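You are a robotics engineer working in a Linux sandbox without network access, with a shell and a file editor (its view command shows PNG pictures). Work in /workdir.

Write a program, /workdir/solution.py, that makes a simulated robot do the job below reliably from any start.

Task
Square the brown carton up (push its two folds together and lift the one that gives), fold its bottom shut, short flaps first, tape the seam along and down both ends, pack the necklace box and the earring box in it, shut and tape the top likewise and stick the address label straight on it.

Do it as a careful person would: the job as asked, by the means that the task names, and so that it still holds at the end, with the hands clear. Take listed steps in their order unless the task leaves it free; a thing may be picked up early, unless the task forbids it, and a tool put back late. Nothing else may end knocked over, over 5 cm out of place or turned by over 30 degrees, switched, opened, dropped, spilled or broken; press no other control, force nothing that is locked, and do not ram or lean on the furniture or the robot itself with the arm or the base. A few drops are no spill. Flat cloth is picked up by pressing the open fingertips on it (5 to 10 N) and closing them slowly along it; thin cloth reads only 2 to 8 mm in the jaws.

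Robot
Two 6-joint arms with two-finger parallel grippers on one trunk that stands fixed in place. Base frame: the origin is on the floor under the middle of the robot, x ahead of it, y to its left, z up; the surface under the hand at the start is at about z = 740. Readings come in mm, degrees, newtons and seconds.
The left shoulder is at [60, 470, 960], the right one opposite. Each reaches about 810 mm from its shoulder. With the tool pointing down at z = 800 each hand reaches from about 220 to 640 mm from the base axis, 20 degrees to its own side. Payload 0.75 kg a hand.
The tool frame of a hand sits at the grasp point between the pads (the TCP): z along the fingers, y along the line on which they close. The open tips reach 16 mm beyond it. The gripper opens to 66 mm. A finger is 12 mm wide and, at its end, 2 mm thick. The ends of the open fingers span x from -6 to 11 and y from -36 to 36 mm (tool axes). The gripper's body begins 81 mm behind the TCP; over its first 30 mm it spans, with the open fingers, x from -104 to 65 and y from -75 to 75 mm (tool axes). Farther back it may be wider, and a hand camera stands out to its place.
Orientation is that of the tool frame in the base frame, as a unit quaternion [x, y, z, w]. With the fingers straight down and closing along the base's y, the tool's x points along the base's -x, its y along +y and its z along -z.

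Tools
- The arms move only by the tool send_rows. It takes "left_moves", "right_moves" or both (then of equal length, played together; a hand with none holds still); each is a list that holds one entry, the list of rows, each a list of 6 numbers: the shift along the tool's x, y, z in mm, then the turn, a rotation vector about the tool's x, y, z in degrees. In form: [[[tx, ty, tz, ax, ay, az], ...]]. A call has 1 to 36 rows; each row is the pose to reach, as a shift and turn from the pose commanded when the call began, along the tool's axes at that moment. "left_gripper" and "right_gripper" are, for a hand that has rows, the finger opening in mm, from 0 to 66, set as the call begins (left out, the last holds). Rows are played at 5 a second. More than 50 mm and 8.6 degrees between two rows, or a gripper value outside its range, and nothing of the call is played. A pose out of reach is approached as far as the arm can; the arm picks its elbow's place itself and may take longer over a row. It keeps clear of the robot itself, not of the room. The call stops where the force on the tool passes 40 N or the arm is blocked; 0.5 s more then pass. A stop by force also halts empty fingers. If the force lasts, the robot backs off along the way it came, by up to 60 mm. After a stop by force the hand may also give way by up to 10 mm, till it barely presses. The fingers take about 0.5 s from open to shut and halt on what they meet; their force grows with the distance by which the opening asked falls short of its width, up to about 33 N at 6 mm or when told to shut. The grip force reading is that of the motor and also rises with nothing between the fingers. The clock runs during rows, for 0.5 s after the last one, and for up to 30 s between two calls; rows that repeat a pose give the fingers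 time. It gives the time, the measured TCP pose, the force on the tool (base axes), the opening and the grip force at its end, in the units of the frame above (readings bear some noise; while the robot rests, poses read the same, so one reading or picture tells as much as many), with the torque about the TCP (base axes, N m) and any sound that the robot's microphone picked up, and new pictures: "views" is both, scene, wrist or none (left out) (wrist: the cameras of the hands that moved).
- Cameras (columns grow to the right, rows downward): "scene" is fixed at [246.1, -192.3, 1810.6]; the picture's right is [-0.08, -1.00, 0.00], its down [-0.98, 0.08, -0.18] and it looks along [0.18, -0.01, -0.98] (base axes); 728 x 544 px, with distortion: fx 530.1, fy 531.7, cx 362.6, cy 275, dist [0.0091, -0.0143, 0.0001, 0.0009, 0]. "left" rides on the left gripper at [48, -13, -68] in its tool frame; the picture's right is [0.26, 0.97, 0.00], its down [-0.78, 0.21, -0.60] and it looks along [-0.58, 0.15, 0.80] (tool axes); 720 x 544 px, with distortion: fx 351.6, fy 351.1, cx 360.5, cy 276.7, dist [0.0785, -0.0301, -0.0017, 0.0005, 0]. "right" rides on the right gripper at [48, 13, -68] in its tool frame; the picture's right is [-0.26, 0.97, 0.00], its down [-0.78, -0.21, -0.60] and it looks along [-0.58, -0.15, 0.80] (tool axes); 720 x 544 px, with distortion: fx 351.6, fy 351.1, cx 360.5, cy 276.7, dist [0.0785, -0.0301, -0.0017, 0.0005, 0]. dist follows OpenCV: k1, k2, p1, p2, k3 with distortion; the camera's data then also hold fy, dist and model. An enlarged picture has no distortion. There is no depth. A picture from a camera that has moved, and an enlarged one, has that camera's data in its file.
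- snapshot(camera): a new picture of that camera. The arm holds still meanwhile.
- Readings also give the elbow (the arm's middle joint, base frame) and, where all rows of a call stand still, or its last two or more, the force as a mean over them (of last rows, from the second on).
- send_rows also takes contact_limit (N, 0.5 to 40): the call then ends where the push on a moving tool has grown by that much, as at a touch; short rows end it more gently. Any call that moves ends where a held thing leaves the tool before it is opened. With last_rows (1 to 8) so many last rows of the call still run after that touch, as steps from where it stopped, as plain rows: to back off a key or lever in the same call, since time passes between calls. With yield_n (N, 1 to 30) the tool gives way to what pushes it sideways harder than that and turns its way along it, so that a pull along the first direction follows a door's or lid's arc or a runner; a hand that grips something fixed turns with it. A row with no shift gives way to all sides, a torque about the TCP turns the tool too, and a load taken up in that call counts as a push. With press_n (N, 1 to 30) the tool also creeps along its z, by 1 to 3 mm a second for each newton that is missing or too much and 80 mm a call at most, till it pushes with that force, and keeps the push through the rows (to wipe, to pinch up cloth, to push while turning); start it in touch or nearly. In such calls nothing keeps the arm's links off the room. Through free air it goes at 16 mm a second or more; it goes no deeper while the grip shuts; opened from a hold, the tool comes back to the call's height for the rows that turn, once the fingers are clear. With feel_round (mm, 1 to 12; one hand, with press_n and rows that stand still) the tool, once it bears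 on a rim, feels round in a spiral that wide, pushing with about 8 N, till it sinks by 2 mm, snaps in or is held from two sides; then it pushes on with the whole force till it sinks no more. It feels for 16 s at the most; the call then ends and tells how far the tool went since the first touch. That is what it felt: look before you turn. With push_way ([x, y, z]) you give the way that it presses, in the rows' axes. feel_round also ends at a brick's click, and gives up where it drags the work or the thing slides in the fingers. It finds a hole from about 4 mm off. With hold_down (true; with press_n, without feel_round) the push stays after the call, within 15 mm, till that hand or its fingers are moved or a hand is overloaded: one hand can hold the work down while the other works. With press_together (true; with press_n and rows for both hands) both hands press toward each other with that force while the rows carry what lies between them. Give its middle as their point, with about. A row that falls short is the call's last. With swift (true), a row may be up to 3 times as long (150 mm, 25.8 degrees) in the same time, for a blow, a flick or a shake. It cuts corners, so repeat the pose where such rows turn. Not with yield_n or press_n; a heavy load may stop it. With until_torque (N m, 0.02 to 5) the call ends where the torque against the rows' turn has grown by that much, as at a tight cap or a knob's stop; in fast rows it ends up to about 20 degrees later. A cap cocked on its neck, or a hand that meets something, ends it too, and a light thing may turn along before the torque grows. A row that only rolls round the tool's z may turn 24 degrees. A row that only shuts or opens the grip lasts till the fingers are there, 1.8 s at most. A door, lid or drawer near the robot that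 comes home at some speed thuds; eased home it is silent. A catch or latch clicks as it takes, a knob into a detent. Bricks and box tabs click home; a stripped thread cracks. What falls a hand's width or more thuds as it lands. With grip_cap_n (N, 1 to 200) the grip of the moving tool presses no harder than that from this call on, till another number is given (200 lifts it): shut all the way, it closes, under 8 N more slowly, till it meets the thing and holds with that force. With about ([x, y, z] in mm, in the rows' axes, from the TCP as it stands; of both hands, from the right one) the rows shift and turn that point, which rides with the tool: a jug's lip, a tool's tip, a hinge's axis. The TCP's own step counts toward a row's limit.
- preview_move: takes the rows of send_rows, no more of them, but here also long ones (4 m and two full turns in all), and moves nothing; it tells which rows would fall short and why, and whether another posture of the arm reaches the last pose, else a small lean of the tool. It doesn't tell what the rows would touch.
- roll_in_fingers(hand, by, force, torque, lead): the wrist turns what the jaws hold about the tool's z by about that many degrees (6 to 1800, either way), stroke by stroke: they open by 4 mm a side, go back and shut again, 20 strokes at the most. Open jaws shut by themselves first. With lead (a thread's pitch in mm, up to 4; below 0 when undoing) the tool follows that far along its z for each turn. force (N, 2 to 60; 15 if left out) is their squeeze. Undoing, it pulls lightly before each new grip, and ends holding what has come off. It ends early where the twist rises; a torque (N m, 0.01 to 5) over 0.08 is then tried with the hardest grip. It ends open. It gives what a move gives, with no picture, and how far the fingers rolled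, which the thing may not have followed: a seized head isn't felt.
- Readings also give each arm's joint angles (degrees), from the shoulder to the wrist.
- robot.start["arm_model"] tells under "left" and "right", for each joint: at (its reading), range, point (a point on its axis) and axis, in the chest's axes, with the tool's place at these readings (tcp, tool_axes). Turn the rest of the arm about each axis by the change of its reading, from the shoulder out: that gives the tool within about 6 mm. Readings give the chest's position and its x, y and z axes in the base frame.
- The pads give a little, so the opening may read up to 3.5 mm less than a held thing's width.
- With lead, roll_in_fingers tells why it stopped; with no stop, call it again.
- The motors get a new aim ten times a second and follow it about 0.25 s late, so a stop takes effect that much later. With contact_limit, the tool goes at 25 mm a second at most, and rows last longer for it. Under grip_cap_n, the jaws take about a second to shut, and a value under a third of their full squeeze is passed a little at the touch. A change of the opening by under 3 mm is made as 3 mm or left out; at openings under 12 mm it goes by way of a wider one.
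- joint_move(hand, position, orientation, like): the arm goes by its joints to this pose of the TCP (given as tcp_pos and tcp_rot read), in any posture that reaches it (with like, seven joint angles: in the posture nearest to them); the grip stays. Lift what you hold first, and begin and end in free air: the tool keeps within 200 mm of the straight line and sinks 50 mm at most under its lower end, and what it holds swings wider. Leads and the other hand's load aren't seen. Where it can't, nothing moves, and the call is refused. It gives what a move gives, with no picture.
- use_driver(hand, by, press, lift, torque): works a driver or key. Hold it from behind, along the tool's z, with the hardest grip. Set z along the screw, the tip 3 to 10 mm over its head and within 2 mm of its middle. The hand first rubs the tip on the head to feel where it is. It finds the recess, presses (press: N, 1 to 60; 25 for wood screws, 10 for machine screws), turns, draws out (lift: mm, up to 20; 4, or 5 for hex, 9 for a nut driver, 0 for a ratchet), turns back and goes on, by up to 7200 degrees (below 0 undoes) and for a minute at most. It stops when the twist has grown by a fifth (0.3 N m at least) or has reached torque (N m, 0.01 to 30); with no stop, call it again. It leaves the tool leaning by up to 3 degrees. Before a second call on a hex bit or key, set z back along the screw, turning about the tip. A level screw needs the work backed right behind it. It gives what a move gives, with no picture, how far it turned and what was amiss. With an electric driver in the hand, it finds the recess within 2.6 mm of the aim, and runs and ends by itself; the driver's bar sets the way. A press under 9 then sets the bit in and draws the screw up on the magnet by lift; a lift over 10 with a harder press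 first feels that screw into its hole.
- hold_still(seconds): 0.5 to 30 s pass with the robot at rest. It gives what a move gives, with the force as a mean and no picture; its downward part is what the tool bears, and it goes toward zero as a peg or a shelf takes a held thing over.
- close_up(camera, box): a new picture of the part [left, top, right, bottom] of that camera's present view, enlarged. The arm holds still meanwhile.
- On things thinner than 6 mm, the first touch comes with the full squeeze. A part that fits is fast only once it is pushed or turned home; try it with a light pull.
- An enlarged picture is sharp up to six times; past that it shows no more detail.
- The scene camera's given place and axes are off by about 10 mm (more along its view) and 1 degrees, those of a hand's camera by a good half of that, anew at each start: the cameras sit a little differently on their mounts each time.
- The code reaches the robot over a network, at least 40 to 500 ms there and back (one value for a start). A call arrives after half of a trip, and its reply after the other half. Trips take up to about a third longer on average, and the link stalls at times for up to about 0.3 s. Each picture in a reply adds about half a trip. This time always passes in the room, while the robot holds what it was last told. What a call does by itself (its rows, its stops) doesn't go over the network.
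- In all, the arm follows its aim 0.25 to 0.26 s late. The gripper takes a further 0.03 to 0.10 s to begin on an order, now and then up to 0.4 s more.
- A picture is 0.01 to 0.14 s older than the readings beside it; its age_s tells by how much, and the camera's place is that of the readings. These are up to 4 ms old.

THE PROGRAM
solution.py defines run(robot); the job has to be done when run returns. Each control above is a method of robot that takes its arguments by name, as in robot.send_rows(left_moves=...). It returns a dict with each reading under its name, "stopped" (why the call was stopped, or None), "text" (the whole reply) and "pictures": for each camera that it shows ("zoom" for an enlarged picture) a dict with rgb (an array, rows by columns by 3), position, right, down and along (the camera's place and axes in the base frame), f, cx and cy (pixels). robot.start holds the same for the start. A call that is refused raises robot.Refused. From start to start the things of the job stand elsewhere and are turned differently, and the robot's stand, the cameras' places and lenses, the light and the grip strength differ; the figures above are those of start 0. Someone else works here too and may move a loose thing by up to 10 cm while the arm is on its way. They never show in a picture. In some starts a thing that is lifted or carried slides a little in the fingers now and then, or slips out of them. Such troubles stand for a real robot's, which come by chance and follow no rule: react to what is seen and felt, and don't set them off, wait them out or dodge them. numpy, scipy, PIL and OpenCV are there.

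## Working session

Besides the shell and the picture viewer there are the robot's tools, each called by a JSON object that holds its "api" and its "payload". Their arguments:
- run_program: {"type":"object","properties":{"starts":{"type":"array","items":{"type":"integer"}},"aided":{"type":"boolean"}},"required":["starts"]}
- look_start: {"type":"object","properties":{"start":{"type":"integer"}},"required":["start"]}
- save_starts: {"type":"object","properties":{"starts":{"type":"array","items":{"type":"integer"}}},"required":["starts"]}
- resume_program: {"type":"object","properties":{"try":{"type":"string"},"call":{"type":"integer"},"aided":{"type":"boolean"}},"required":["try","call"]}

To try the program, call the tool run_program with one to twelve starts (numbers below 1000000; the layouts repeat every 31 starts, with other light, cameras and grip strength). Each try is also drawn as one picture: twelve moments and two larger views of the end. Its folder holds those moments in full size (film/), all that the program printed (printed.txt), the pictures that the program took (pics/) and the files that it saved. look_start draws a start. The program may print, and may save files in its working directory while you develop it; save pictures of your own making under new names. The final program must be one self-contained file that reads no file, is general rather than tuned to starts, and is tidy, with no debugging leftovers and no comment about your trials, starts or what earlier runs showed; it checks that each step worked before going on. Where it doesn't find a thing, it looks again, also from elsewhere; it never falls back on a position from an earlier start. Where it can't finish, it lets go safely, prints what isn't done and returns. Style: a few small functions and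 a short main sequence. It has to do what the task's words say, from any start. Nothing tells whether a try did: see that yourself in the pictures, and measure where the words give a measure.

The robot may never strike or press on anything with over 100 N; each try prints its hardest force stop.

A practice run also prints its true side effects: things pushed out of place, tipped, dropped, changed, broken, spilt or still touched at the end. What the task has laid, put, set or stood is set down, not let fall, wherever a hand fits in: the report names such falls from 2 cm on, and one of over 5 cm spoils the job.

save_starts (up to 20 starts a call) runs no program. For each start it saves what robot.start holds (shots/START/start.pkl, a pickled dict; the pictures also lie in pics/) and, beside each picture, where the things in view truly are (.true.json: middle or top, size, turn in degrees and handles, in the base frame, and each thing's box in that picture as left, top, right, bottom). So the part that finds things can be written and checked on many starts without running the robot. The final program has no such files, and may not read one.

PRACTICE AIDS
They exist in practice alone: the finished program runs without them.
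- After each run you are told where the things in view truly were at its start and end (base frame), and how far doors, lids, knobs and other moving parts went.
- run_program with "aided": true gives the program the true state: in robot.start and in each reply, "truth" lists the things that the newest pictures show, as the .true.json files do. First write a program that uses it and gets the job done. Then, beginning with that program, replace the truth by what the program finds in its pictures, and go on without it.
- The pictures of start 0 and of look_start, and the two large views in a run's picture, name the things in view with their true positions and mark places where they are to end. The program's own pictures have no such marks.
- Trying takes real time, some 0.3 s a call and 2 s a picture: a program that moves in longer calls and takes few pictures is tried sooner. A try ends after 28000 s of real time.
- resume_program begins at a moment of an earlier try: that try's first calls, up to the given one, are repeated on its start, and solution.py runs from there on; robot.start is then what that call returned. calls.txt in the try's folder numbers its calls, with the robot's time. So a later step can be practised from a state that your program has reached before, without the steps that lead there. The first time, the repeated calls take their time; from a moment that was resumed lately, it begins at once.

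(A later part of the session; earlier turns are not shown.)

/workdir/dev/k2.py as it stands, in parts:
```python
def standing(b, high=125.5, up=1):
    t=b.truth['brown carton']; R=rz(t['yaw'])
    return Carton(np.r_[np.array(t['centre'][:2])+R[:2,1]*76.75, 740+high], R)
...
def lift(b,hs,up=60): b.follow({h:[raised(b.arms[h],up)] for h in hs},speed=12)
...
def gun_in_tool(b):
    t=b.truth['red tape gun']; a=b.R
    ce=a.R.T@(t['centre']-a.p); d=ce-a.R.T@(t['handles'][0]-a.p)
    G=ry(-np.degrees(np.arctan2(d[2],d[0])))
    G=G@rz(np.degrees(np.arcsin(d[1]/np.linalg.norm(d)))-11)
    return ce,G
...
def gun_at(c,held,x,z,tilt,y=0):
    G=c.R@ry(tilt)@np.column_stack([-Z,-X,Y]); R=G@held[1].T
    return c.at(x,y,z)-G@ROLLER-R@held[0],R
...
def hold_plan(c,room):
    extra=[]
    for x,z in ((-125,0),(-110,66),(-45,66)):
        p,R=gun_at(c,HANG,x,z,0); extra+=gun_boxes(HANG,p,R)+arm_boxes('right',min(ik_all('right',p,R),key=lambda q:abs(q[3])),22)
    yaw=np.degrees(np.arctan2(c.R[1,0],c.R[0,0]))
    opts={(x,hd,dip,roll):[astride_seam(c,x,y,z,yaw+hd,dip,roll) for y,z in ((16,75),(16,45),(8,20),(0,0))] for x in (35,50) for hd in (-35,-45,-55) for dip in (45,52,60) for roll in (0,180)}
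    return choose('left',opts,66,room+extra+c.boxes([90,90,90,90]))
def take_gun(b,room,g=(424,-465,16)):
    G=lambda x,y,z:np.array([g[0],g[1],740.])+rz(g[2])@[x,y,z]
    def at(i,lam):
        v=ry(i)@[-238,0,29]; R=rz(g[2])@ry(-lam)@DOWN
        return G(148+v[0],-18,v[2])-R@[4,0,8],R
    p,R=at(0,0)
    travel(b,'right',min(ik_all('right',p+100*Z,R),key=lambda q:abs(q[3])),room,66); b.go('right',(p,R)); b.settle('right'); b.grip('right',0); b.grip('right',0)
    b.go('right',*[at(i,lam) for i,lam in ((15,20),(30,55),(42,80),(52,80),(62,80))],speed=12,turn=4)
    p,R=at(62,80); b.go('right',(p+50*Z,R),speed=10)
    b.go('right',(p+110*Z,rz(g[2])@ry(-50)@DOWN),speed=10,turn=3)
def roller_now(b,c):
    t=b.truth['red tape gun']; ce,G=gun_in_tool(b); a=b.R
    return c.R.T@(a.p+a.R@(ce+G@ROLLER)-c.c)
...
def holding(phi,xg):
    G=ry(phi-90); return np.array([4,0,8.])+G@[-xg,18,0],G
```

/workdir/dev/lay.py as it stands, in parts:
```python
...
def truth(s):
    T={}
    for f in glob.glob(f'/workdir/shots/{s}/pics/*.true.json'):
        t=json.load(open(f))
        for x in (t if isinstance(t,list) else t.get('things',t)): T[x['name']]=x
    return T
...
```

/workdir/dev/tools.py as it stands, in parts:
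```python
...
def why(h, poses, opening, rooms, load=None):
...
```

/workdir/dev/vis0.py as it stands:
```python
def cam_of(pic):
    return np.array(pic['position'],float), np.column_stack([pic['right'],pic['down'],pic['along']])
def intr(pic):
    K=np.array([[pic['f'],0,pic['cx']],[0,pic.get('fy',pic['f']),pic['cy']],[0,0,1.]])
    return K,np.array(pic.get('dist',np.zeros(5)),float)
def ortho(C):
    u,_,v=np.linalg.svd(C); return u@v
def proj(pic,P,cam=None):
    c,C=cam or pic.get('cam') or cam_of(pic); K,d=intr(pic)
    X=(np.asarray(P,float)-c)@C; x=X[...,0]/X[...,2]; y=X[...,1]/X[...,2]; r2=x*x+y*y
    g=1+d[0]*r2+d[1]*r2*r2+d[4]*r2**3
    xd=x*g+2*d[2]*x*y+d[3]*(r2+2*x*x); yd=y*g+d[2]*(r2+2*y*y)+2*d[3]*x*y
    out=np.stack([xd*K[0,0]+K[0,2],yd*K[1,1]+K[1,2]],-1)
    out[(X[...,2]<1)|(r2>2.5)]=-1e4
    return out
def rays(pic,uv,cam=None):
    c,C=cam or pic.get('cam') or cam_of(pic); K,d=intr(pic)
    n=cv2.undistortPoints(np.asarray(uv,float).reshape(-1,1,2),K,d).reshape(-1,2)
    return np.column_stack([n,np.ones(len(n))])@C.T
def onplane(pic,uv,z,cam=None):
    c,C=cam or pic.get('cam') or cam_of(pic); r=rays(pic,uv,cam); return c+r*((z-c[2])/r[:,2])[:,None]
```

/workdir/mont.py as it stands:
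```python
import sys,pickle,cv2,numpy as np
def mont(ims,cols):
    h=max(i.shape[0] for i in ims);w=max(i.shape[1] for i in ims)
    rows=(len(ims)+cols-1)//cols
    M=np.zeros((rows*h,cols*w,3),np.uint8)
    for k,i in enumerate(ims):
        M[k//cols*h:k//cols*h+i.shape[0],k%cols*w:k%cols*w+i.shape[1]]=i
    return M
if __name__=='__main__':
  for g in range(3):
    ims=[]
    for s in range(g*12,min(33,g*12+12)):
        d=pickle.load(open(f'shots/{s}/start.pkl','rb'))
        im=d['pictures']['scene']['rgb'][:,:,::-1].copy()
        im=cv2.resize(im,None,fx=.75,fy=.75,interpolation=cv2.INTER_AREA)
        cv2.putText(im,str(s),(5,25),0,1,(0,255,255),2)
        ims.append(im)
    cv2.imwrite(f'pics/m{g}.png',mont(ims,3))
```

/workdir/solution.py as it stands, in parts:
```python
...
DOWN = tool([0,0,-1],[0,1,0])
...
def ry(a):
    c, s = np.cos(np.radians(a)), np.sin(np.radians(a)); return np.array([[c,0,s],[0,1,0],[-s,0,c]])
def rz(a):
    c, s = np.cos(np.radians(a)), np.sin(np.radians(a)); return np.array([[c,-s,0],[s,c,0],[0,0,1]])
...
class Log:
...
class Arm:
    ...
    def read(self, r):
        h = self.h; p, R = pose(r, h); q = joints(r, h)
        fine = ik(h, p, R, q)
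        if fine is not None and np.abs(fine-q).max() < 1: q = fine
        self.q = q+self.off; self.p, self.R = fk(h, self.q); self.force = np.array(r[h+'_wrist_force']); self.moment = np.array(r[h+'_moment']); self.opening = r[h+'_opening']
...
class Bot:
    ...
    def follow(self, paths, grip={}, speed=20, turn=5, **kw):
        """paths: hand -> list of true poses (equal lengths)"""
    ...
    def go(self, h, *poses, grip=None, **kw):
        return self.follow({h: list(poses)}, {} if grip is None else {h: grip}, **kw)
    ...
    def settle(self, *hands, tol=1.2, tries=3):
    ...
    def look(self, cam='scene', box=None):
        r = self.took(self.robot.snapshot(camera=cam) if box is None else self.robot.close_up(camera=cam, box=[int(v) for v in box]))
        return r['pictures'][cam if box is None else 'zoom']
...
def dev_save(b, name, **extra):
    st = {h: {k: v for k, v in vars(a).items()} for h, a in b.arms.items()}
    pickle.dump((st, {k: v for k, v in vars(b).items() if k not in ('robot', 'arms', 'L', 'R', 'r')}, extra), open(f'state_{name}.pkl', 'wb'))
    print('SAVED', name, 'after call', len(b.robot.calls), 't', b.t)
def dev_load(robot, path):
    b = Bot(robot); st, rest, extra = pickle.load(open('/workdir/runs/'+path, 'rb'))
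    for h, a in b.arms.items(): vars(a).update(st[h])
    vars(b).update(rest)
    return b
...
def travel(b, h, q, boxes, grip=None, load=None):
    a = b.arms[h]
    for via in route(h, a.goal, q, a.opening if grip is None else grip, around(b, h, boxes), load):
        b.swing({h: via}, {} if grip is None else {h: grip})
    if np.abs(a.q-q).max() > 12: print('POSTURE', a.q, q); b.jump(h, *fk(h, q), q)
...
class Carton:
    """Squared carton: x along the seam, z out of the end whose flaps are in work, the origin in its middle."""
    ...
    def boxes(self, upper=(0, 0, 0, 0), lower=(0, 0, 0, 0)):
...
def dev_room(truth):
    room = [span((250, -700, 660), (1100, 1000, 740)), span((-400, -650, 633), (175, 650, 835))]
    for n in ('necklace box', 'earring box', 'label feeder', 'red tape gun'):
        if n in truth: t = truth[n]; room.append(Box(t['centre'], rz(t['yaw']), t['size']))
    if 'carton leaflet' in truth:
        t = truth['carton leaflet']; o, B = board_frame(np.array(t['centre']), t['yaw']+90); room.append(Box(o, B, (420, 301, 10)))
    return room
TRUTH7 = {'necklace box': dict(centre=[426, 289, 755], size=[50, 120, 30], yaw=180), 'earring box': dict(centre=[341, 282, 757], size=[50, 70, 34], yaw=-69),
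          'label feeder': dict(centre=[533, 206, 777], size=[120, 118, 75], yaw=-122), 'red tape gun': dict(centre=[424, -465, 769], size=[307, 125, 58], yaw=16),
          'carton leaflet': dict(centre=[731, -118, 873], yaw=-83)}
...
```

{"api": "resume_program", "payload": {"try": "054_start7", "call": 170, "aided": true}}

```text
start 7: the program crashed; ended at 418 s after 17 calls; force stops 0; side effects: carton back bottom is still touched; carton front bottom is still touched; picture: runs/064_start7/film.png
truly, at the start (base frame, mm): brown carton middle [415.0, -60.0, 742.0], turned -89.0 degrees; necklace box middle [366.0, 119.0, 755.0], turned -120.0 degrees; brown carton inside top [371.0, -61.0, 818.0], turned -89.0 degrees; earring box middle [341.0, 282.0, 757.0], turned -69.0 degrees; address label middle [501.0, 226.0, 815.0], turned -122.0 degrees; label feeder middle [533.0, 206.0, 777.0], turned -122.0 degrees; brown carton left bottom flap middle [330.0, -32.0, 748.0], turned to 0.0 degrees (shut 90.0, open 0.0); brown carton front bottom flap middle [327.0, -62.0, 742.0], turned to 0.0 degrees (shut 90.0, open 0.0); brown carton left wall middle [415.0, -30.0, 748.0], turned to 2.0 degrees (shut 90.0, open 0.0); brown carton back bottom flap middle [330.0, -212.0, 751.0], turned to 0.0 degrees (shut 90.0, open 0.0); brown carton back wall middle [419.0, -210.0, 751.0], turned to 178.0 degrees (shut 90.0, open 0.0); brown carton left top flap middle [500.0, -28.0, 748.0], turned to 0.0 degrees (shut 90.0, open 0.0); brown carton front top flap middle [504.0, -58.0, 742.0], turned to 0.0 degrees (shut 90.0, open 0.0); brown carton back top flap middle [508.0, -208.0, 751.0], turned to 0.0 degrees (shut 90.0, open 0.0); duster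 middle [336.0, 502.0, 760.0], its own corners [[322.0, 521.0, 741.0], [285.0, 430.0, 746.0], [390.0, 440.0, 741.0], [392.0, 612.0, 741.0]], 18% lying open
truly, at the end (base frame, mm): brown carton middle [355.0, -75.0, 867.0], turned -40.0 degrees; necklace box middle [426.0, 289.0, 755.0], turned 180.0 degrees; brown carton inside top [404.0, -16.0, 912.0], turned -40.0 degrees; earring box middle [341.0, 282.0, 757.0], turned -69.0 degrees; address label middle [501.0, 226.0, 815.0], turned -122.0 degrees; brown carton right bottom flap middle [460.0, -60.0, 912.0], turned to 91.7 degrees (shut 90.0, open 0.0); brown carton back bottom flap middle [434.0, 10.0, 921.0], turned to 85.4 degrees (shut 90.0, open 0.0); brown carton front bottom flap middle [380.0, -46.0, 920.0], turned to 86.7 degrees (shut 90.0, open 0.0); brown carton right wall middle [489.0, -86.0, 866.0], turned to 87.8 degrees (shut 90.0, open 0.0); brown carton back wall middle [458.0, 40.0, 867.0], turned to 92.2 degrees (shut 90.0, open 0.0); brown carton left bottom flap middle [353.0, 25.0, 914.0], turned to 89.6 degrees (shut 90.0, open 0.0); brown carton left wall middle [324.0, 51.0, 868.0], turned to 87.8 degrees (shut 90.0, open 0.0); brown carton right top flap middle [488.0, -85.0, 781.0], turned to 0.0 degrees (shut 90.0, open 0.0); brown carton front top flap middle [356.0, -72.0, 778.0], turned to 3.8 degrees (shut 90.0, open 0.0); red tape gun middle [494.0, -479.0, 767.0], turned -174.0 degrees; carton leaflet middle [731.0, -118.0, 873.0], turned -83.0 degrees
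truly, parts that move: brown carton left bottom flap turns from 90 (shut) to 0 (open) degrees: 0 at the start, 0 to 90 on the way, 89.6 at the end; brown carton front bottom flap turns from 90 (shut) to 0 (open) degrees: 0 at the start, 0 to 90.3 on the way, 86.7 at the end; brown carton left wall turns from 90 (shut) to 0 (open) degrees: 2 at the start, 2 to 87.8 on the way, 87.8 at the end; brown carton back bottom flap turns from 90 (shut) to 0 (open) degrees: 0 at the start, 0 to 89.6 on the way, 85.4 at the end; brown carton back wall turns from 90 (shut) to 0 (open) degrees: 178 at the start, 92.2 to 178 on the way, 92.2 at the end; brown carton left top flap turns from 90 (shut) to 0 (open) degrees: 0 at the start, 0 to 1.2 on the way, 1.2 at the end; brown carton front top flap turns from 90 (shut) to 0 (open) degrees: 0 at the start, 0 to 4 on the way, 3.8 at the end; brown carton back top flap turns from 90 (shut) to 0 (open) degrees: 0 at the start, 0 to 0 on the way, 0 at the end
down roller [ 2.4 -2.8 13. ] tilt 14 in [68.3 21.8 68.4] 51 e [-0. -1. -1.] 21.9 [355.0, -72.0, 866.0] M 0.0
loose roller [ 70.2 -11.   13. ] tilt -3 in [73.2 -5.2 65.7] 52 e [-0. -1. -2.] 29.0 [355.0, -72.0, 866.0] M -0.01
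STOP 408.1 stopped in row 2 (right hand): the held thing left the tool; the comma []
slid roller [  43.3 -180.6   13.3] tilt 89 in [ 80.5 -47.1 115.2] 114 e [-0.  0. -0.] 28.8 [354.0, -73.0, 866.0] M -0.09
shut roller [  40.7 -180.6   13.1] tilt 89 in [ 77.9 -45.9 115.5] 114 e [-1. -1. -2.] 0.0 [354.0, -73.0, 867.0] M 0.05
up roller [  44.4 -180.3   37.1] tilt 89 in [183.1 -50.8 230.1] 126 e [-1. -0.  1.] 0.0 [354.0, -73.0, 866.0] M -0.03
SAVED regrip after call 16 t 415.7
Traceback (most recent call last):
  File "solution.py", line 645, in run
    b.go('right',*[G(*a) for a in VIA],speed=20,turn=3); rep('pre'); dev_save(b,'wall')
    ~~~~^^^^^^^^^^^^^^^^^^^^^^^^^^^^^^^^^^^^^^^^^^^^^^^
  File "solution.py", line 203, in go
    return self.follow({h: list(poses)}, {} if grip is None else {h: grip}, **kw)
           ~~~~~~~~~~~^^^^^^^^^^^^^^^^^^^^^^^^^^^^^^^^^^^^^^^^^^^^^^^^^^^^^^^^^^^
  File "solution.py", line 185, in follow
    if q is None or (q < LO).any() or (q > HI).any(): raise RuntimeError(f'{h} cannot reach {p} {q}')
                                                      ^^^^^^^^^^^^^^^^^^^^^^^^^^^^^^^^^^^^^^^^^^^^^^^
RuntimeError: right cannot reach [ 206.6 -456.5 1088.9] [ -86.2  -29.1  162.6   69.2  128.  -137.7]
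```

```bash
cd /workdir
python3 - <<'E'
s=open('dev/k2.py').read()
s=s.replace("v=ry(i)@[-238,0,29]","v=ry(i)@[-221,0,29]").replace("((15,20),(30,55),(42,80),(52,80),(62,80))","((15,20),(30,55),(42,80),(50,78),(62,66))").replace("p,R=at(62,80)","p,R=at(62,66)").replace("rz(g[2])@ry(-50)@DOWN),speed=10,turn=3)","rz(g[2])@ry(-37)@DOWN),speed=10,turn=3)")
s+='''
def gun_rep(b,c,t):
    b.look(); t_=b.truth['red tape gun']; d=c.R.T@np.subtract(t_['handles'][0],t_['centre']); ce,G=gun_in_tool(b); k=b.truth['brown carton']
    print(t,'roller',roller_now(b,c).round(),'tilt',round(np.degrees(np.arctan2(d[0],d[2]))-11),'phi',round(np.degrees(np.arctan2(G[0,0],G[2,0]))),'e',(c.R.T@(b.R.p-b.R.aim[0])).round(),'o',b.R.opening,'box',k['centre'],k['yaw'],k['tilt'],'M',round((c.R.T@b.R.moment)[1],1),'Le',(c.R.T@(b.L.p-b.L.aim[0])).round())
'''
open('dev/k2.py','w').write(s)
E
cat > dev/e34.py <<'E'
VIA=[(150,90,0,-250),(-30,85,0,-140),(-150,60,0,-60),(-150,15,0,0)]
def run(robot):
    robot=Log(robot); b=dev_load(robot,'054_start7/state_long.pkl'); room=dev_room(TRUTH7)
    b.look(); c=standing(b); k,p,q=hold_plan(c,room)
    travel(b,'left',q[0],room+c.boxes([90,45,90,90]),66); b.go('left',*p[1:],speed=8); b.settle('left',tries=1)
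    b.go('left',(p[-1][0]-9*Z,p[-1][1]),speed=4); L=b.L.aim
    lift(b,['right'],80); c=Carton((405,-15,865.5),rz(-39))
    take_gun(b,room+c.boxes([90]*4)); gun_rep(b,c,'gun'); held=gun_in_tool(b); print(held[0],holding(37,-73)[0]); b.look('right')
    dev_save(b,'gun',held=held)
    G=lambda *a:gun_at(c,held,*a)
    b.go('right',*[G(*a) for a in VIA],speed=20,turn=3); gun_rep(b,c,'pre'); dev_save(b,'wall',held=held)
    for i in (25,40,55,70):
        b.follow({'right':[G(-120+i,15,-i/8)],'left':[(L[0]-c.R[:,0]*i/12,L[1])]},speed=5); gun_rep(b,c,i)
    b.go('right',G(-120+i,45,-i/8),speed=4); gun_rep(b,c,'up')
    b.follow({'right':[G(-150,45,0)],'left':[L]},speed=5); gun_rep(b,c,'off')
E
./mk k1 k2 e34; cat > /tmp/t.py <<'E'
exec(open('/workdir/solution.py').read()); exec(open('/workdir/dev/tools.py').read())
c=Carton((405,-15,865.5),rz(-39)); H2=holding(37,-73)
why('right',[gun_at(c,H2,*a) for a in VIA]+[gun_at(c,H2,-120+i,z,-i/8) for i,z in ((0,15),(35,15),(70,15),(70,45))]+[gun_at(c,H2,*a) for a in ((-100,70,0),(0,62,10),(100,62,30),(110,40,60),(105,5,65))],22,c.boxes([90]*4))
E
python3 /tmp/t.py
```

```text
   [ 340. -286. 1179.] [ 24. -24.  98.  17.  72. -27.] gap 315.0 box 10 of 12
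   [ 269.  -87. 1174.] [65. -6. 83. -9. 67. 15.] gap 263.0 box 10 of 12
   [ 226.   51. 1149.] [ 78.  18.  57. -17.  72.  27.] gap 238.0 box 10 of 12
   [ 264.   97. 1104.] [ 75.  29.  47. -15.  70.  25.] gap 195.0 box 4 of 12
   [ 287.   78. 1104.] [ 72.  26.  52. -13.  67.  22.] gap 187.0 box 4 of 12
   [ 301.   67. 1101.] [ 71.  25.  54. -17.  67.  20.] gap 183.0 box 4 of 12
   [ 315.   56. 1097.] [ 70.  25.  57. -20.  66.  19.] gap 176.0 box 4 of 12
   [ 315.   56. 1127.] [ 70.  26.  48. -19.  73.  16.] gap 206.0 box 4 of 12
   [ 303.   66. 1159.] [ 69.  30.  35. -11.  80.  17.] gap 239.0 box 4 of 12
   [ 411.  -22. 1153.] [49. 21. 51. 10. 71.  1.] gap 231.0 box 4 of 12
   [ 548. -133. 1136.] [ 22.  40.  26.  40.  89. -10.] gap 229.0 box 4 of 12
  out of reach [ 627.9 -197.6 1043.6]
  out of reach [ 632.8 -201.6  992.5]
```

{"api": "resume_program", "payload": {"try": "054_start7", "call": 152, "aided": true}}

```text
start 7: the program ran to its end; ended at 417 s after 31 calls; force stops 0; side effects: carton back bottom is still touched; carton front bottom is still touched; tape gun is still touched; picture: runs/065_start7/film.png
truly, at the start (base frame, mm): brown carton middle [415.0, -60.0, 742.0], turned -89.0 degrees; necklace box middle [366.0, 119.0, 755.0], turned -120.0 degrees; brown carton inside top [371.0, -61.0, 818.0], turned -89.0 degrees; earring box middle [341.0, 282.0, 757.0], turned -69.0 degrees; address label middle [501.0, 226.0, 815.0], turned -122.0 degrees; label feeder middle [533.0, 206.0, 777.0], turned -122.0 degrees; brown carton left bottom flap middle [330.0, -32.0, 748.0], turned to 0.0 degrees (shut 90.0, open 0.0); brown carton front bottom flap middle [327.0, -62.0, 742.0], turned to 0.0 degrees (shut 90.0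, open 0.0); brown carton left wall middle [415.0, -30.0, 748.0], turned to 2.0 degrees (shut 90.0, open 0.0); brown carton back bottom flap middle [330.0, -212.0, 751.0], turned to 0.0 degrees (shut 90.0, open 0.0); brown carton back wall middle [419.0, -210.0, 751.0], turned to 178.0 degrees (shut 90.0, open 0.0); brown carton left top flap middle [500.0, -28.0, 748.0], turned to 0.0 degrees (shut 90.0, open 0.0); brown carton front top flap middle [504.0, -58.0, 742.0], turned to 0.0 degrees (shut 90.0, open 0.0); brown carton back top flap middle [508.0, -208.0, 751.0], turned to 0.0 degrees (shut 90.0, open 0.0); duster middle [336.0, 502.0, 760.0], its own corners [[322.0, 521.0, 741.0], [285.0, 430.0, 746.0], [390.0, 440.0, 741.0], [392.0, 612.0, 741.0]], 18% lying open
truly, at the end (base frame, mm): brown carton middle [366.0, -89.0, 866.0], turned -39.0 degrees; necklace box middle [426.0, 289.0, 755.0], turned 180.0 degrees; earring box middle [341.0, 282.0, 757.0], turned -69.0 degrees; address label middle [501.0, 226.0, 815.0], turned -122.0 degrees; brown carton back bottom flap middle [442.0, -1.0, 917.0], turned to 90.1 degrees (shut 90.0, open 0.0); brown carton right bottom flap middle [470.0, -72.0, 912.0], turned to 91.7 degrees (shut 90.0, open 0.0); brown carton front bottom flap middle [390.0, -59.0, 917.0], turned to 90.3 degrees (shut 90.0, open 0.0); brown carton left bottom flap middle [362.0, 12.0, 913.0], turned to 90.0 degrees (shut 90.0, open 0.0); brown carton back wall middle [465.0, 28.0, 866.0], turned to 91.7 degrees (shut 90.0, open 0.0); brown carton right wall middle [499.0, -97.0, 866.0], turned to 88.3 degrees (shut 90.0, open 0.0); red tape gun middle [252.0, 108.0, 1039.0], turned -161.0 degrees; brown carton left wall middle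 [332.0, 37.0, 866.0], turned to 88.3 degrees (shut 90.0, open 0.0); brown carton right top flap middle [499.0, -97.0, 782.0], turned to 0.0 degrees (shut 90.0, open 0.0); brown carton front top flap middle [367.0, -88.0, 778.0], turned to 2.1 degrees (shut 90.0, open 0.0); label feeder middle [533.0, 206.0, 777.0], turned -122.0 degrees; carton leaflet middle [731.0, -118.0, 873.0], turned -83.0 degrees
truly, parts that move: brown carton left bottom flap turns from 90 (shut) to 0 (open) degrees: 0 at the start, 0 to 157.9 on the way, 90 at the end; brown carton front bottom flap turns from 90 (shut) to 0 (open) degrees: 0 at the start, 0 to 90.3 on the way, 90.3 at the end; brown carton left wall turns from 90 (shut) to 0 (open) degrees: 2 at the start, 2 to 89.8 on the way, 88.3 at the end; brown carton back bottom flap turns from 90 (shut) to 0 (open) degrees: 0 at the start, 0 to 90.1 on the way, 90.1 at the end; brown carton back wall turns from 90 (shut) to 0 (open) degrees: 178 at the start, 90.2 to 178 on the way, 91.7 at the end; brown carton left top flap turns from 90 (shut) to 0 (open) degrees: 0 at the start, 0 to 0 on the way, 0 at the end; brown carton front top flap turns from 90 (shut) to 0 (open) degrees: 0 at the start, -0.3 to 2.9 on the way, 2.1 at the end; brown carton back top flap turns from 90 (shut) to 0 (open) degrees: 0 at the start, -0.9 to 2.6 on the way, -0.9 at the end
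   choose left [ 50 -35  60   0] score -7 [ 48.  42.  41.  14.  71. -29.] [ 50.  42.  54.  15.  57. -31.]
gun roller [ 380. -306.  -26.] tilt -3 phi 35 e [ 0. -0. -5.] o 21.9 box [353.0, -73.0, 866.0] -40.0 90 M -0.2 Le [ 4. -2. 10.]
[42.5 21.1 68.7] [47.9 18.  66.3]
SAVED gun after call 17 t 393.6
pre roller [-145.  -21.    7.] tilt 0 phi 41 e [-0.  1. -6.] o 21.9 box [353.0, -73.0, 866.0] -40.0 90 M -0.2 Le [ 4. -2. 10.]
SAVED wall after call 19 t 402.5
25 roller [-123.  -19.   -2.] tilt 3 phi 39 e [-11.  -0. -10.] o 22.3 box [353.0, -73.0, 866.0] -40.0 90 M 0.7 Le [ 4. -2. 13.]
40 roller [-122.  -12.   -5.] tilt 4 phi 38 e [-15.  -1. -10.] o 23.0 box [353.0, -73.0, 866.0] -40.0 90 M 1.3 Le [ 5. -2. 13.]
55 roller [-118.  -15.   -6.] tilt 4 phi 38 e [-18.  -2. -10.] o 23.5 box [358.0, -78.0, 866.0] -39.0 90 M 1.6 Le [ 4. -1. 14.]
70 roller [-107.  -16.   -6.] tilt 2 phi 38 e [-21.  -3.  -9.] o 23.5 box [365.0, -86.0, 866.0] -39.0 90 M 1.7 Le [ 4. -2. 14.]
  EXTRA 412.9 send_rows {'heard': 'rip'}
up roller [-107.  -14.   25.] tilt 2 phi 38 e [-20.  -3.  -8.] o 23.7 box [365.0, -86.0, 866.0] -39.0 90 M 1.4 Le [ 4. -2. 14.]
off roller [-150.   -5.   31.] tilt 1 phi 37 e [-1.  1. -6.] o 21.9 box [366.0, -89.0, 866.0] -39.0 90 M -0.0 Le [ 0. -4.  9.]
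```

```bash
cd /workdir
ls runs/02[0-2]*/pics runs/00[2-4]*/pics | head -70; ls pics | head -40
```

```text
runs/003_start0/pics:
000_left.json
000_left.png
000_right.json
000_right.png
000_scene.json
000_scene.png
001_zoom.json
001_zoom.png
002_zoom.json
002_zoom.png
003_zoom.json
003_zoom.png
004_zoom.json
004_zoom.png
005_zoom.json
005_zoom.png
006_zoom.json
006_zoom.png
007_zoom.json
007_zoom.png

runs/004_start0/pics:
000_left.json
000_left.png
000_right.json
000_right.png
000_scene.json
000_scene.png
006_right.json
006_right.png
020_right.json
020_right.png
022_right.json
022_right.png
024_right.json
024_right.png
027_right.json
027_right.png
029_right.json
029_right.png
030_scene.json
030_scene.png

runs/020_start7/pics:
090_right.json
090_right.png

runs/021_start7/pics:
091_right.json
091_right.png
095_scene.json
095_scene.png
097_scene.json
097_scene.png
099_scene.json
099_scene.png
101_scene.json
101_scene.png
103_scene.json
103_scene.png
105_scene.json
105_scene.png
107_scene.json
107_scene.png
109_scene.json
109_scene.png
111_scene.json
111_scene.png
112_right.json
a.png
b.png
m0.png
m1.png
m2.png
```

```bash
cd /workdir; python3 -c "
import cv2,glob
from mont import mont
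ims=[cv2.imread(f) for f in sorted(glob.glob('runs/003_start0/pics/*zoom.png'))]
cv2.imwrite('pics/a.png',mont([cv2.resize(i,(485,362)) for i in ims],4))"
```

```text
(no output)
```

View /workdir/pics/a.png

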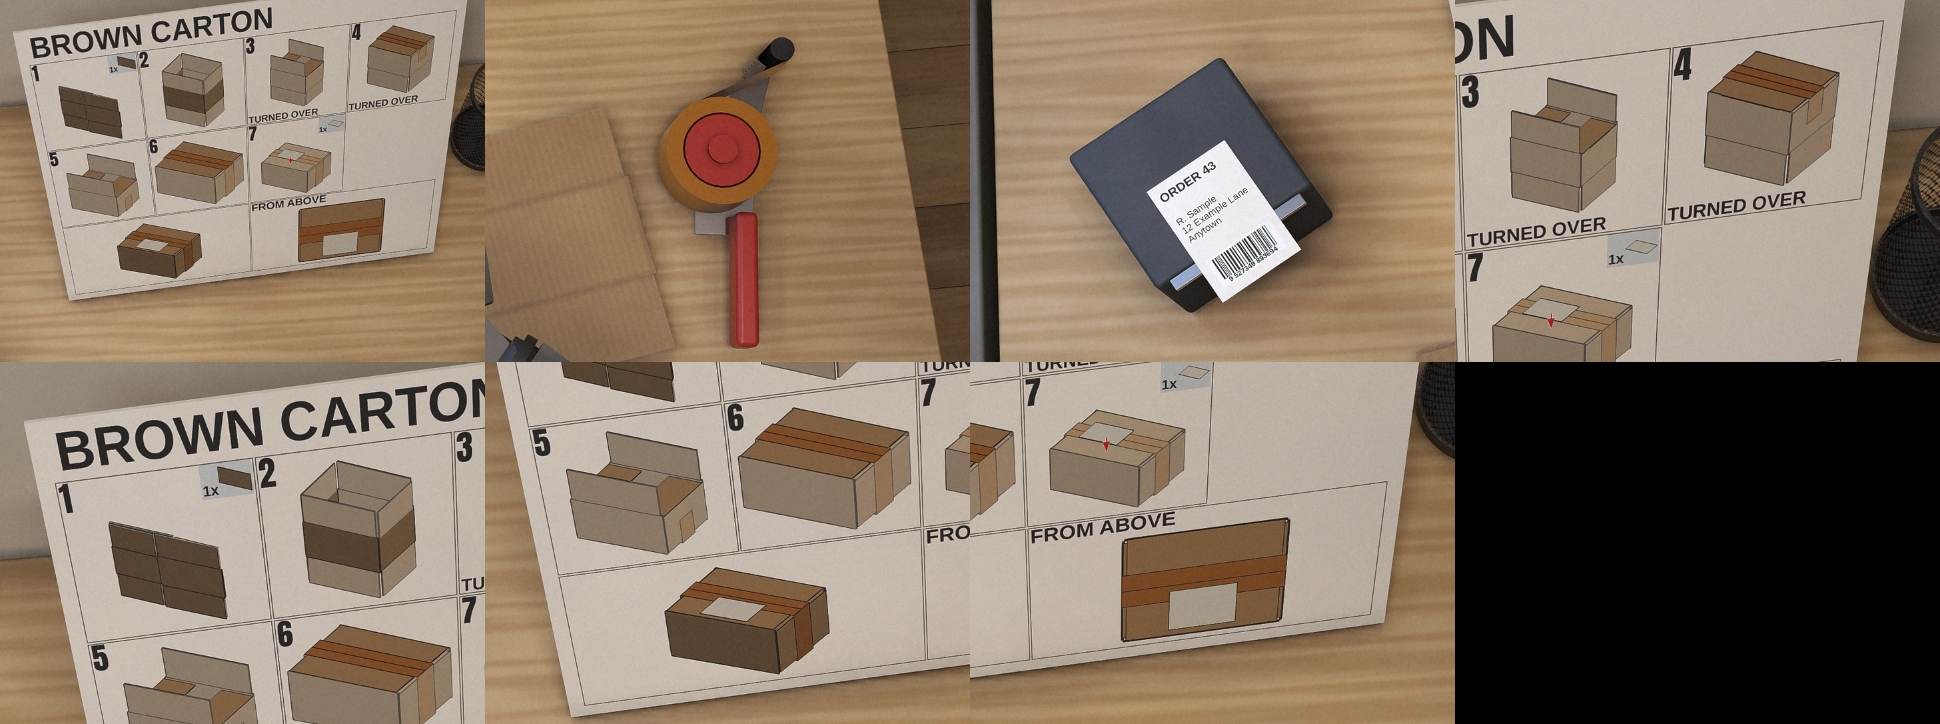

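```bash
cd /workdir; cat dev/lay.py summ.py mont.py; ls shots/0 shots/0/pics 2>/dev/null; python3 - <<'E'
import json,glob
f=glob.glob('/workdir/shots/0/**/*scene.true.json',recursive=True); print(f); print(open(f[0]).read()[:1500])
E
```

```text
import json,glob,numpy as np,cv2,sys
sys.path.insert(0,'/workdir')
from mont import mont
def truth(s):
    T={}
    for f in glob.glob(f'/workdir/shots/{s}/pics/*.true.json'):
        t=json.load(open(f))
        for x in (t if isinstance(t,list) else t.get('things',t)): T[x['name']]=x
    return T
def rect(c,yaw,x0,x1,y0,y1):
    a=np.radians(yaw); R=np.array([[np.cos(a),-np.sin(a)],[np.sin(a),np.cos(a)]])
    return np.array([[x0,y0],[x1,y0],[x1,y1],[x0,y1]])@R.T+np.array(c[:2])
if __name__=='__main__':
  ims=[];S=.24
  px=lambda P:np.round(np.column_stack([(420-P[:,1])*S,(880-P[:,0])*S])).astype(np.int32)
  for s in range(31):
    T=truth(s); im=np.full((int(720*S),int(1120*S),3),255,np.uint8)
    for y in range(-600,401,200): cv2.polylines(im,[px(np.array([[160,y],[880,y]]))],0,(150,150,150) if y==0 else (225,225,225))
    for x in (200,400,600,800): cv2.polylines(im,[px(np.array([[x,-700],[x,420]]))],0,(225,225,225))
    for n,t in T.items():
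        if n=='brown carton': cv2.polylines(im,[px(rect(t['centre'],t['yaw'],-105,255,-125,125))],1,(0,100,180),1)
        elif 'carton' in n and 'leaflet' not in n: continue
        elif 'size' in t and 'centre' in t:
            w,l=t['size'][0]/2,t['size'][1]/2
            col={'necklace box':(150,150,0),'earring box':(200,100,255),'tape gun':(0,0,255),'address label':(0,180,0)}.get(n,(60,60,60))
            cv2.polylines(im,[px(rect(t['centre'],t['yaw'],-w,w,-l,l))],1,col,1)
    cv2.putText(im,str(s),(3,14),0,.5,(0,0,0),1); cv2.rectangle(im,(0,0),im.shape[1::-1],(0,0,0)); ims.append(im)
  cv2.imwrite('/workdir/pics/a.png',mont(ims,6))
import json,pickle,sys
for s in range(33):
    th={}
    for c in ['scene','left','right']:
        for t in json.load(open(f'shots/{s}/pics/000_{c}.true.json'))['things']:
            th.setdefault(t['name'],t)
    d=pickle.load(open(f'shots/{s}/start.pkl','rb'))
    print('==',s,d['left_tcp_pos'],d['right_tcp_pos'],d['chest position'], d['pictures']['scene']['position'])
    for n,t in th.items():
        if 'flap' in n: continue
        print('   ',n,t.get('centre',t.get('top')),t.get('size'),t.get('yaw'),t.get('pivot',''),t.get('now',''))
import sys,pickle,cv2,numpy as np
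def mont(ims,cols):
    h=max(i.shape[0] for i in ims);w=max(i.shape[1] for i in ims)
    rows=(len(ims)+cols-1)//cols
    M=np.zeros((rows*h,cols*w,3),np.uint8)
    for k,i in enumerate(ims):
        M[k//cols*h:k//cols*h+i.shape[0],k%cols*w:k%cols*w+i.shape[1]]=i
    return M
if __name__=='__main__':
  for g in range(3):
    ims=[]
    for s in range(g*12,min(33,g*12+12)):
        d=pickle.load(open(f'shots/{s}/start.pkl','rb'))
        im=d['pictures']['scene']['rgb'][:,:,::-1].copy()
        im=cv2.resize(im,None,fx=.75,fy=.75,interpolation=cv2.INTER_AREA)
        cv2.putText(im,str(s),(5,25),0,1,(0,255,255),2)
        ims.append(im)
    cv2.imwrite(f'pics/m{g}.png',mont(ims,3))
shots/0:
pics
start.pkl

shots/0/pics:
000_left.json
000_left.png
000_left.true.json
000_right.json
000_right.png
000_right.true.json
000_scene.json
000_scene.png
000_scene.true.json
['/workdir/shots/0/pics/000_scene.true.json']
{"time_s": 0.0, "things": [{"name": "brown carton", "centre": [374.0, -156.0, 742.0], "size": [210.0, 101.0, 4.0], "yaw": -81.0, "tilt": 0, "foot_top_z": [740.0, 743.0]}, {"name": "necklace box", "centre": [393.0, 24.0, 755.0], "size": [50.0, 120.0, 30.0], "yaw": 120.0, "tilt": 0, "foot_top_z": [740.0, 770.0], "box": [226, 269, 278, 333]}, {"name": "brown carton inside", "top": [330.0, -163.0, 818.0], "size": [198.0, 138.0], "yaw": -81.0}, {"name": "earring box", "centre": [369.0, 173.0, 757.0], "size": [50.0, 70.0, 34.0], "yaw": 145.0, "tilt": 0, "foot_top_z": [740.0, 774.0], "box": [156, 300, 204, 339]}, {"name": "address label", "centre": [564.0, 72.0, 815.0], "size": [60.0, 90.0, 0.0], "yaw": -60.0, "tilt": 0, "foot_top_z": [814.0, 816.0], "box": [194, 187, 244, 241]}, {"name": "brown carton left bottom flap", "centre": [285.0, -140.0, 748.0], "handles": [[259.0,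 -168.0, 749.0]], "moves": "turns", "axis": [0.16, -0.99, 0.03], "pivot": [323.0, -134.0, 748.0], "now": 0.0, "shut_open": [90.0, 0.0], "box": [301, 329, 354, 376]}, {"name": "brown carton left wall", "centre": [369.0, -126.0, 748.0], "moves": "turns", "axis": [-0.99, -0.16, 0.0], "pivot": [381.0, -200.0, 749.0], "now": 2.0, "shut_open": [90.0, 0.0], "box": [290, 275, 363, 340]}, {"name": "brown carton front bottom flap", "centre": [286.0, -170.0, 742.0], "handles": [[251.0, -141.0, 742.0]], "moves": "turns", "axis": [-0.16, 0.99, 0.0], "pivot": [324.0, -164.0, 742.0], "now": 0.0, "shut_open": [90.0, 0.0], "box": 
```

```bash
cd /workdir; cat > /tmp/top.py <<'E'
exec(open('/workdir/dev/lib0.py').read()); exec(open('/workdir/dev/vis0.py').read())
import sys; sys.path.insert(0,'/workdir'); from mont import mont
S=4.0
xs=np.arange(860,120,-S); ys=np.arange(460,-720,-S)
P=np.dstack([*np.meshgrid(xs,ys,indexing='ij'),np.full((len(xs),len(ys)),740.)])
ims=[]
for s in range(31):
    pic=pickle.load(open(f'/workdir/shots/{s}/start.pkl','rb'))['pictures']['scene']
    uv=proj(pic,P).astype(np.float32); im=cv2.remap(pic['rgb'][...,::-1].copy(),uv[...,0],uv[...,1],cv2.INTER_LINEAR)
    for x in (300,400,500,600):
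        r=int((860-x)/S); im[r,::6]=(0,255,0)
    im[::6,int(460/S)]=(0,255,0)
    cv2.putText(im,str(s),(3,16),0,.6,(0,255,255),2); ims.append(im)
cv2.imwrite('/workdir/pics/a.png',mont(ims,6))
E
python3 /tmp/top.py
```

```text
(no output)
```

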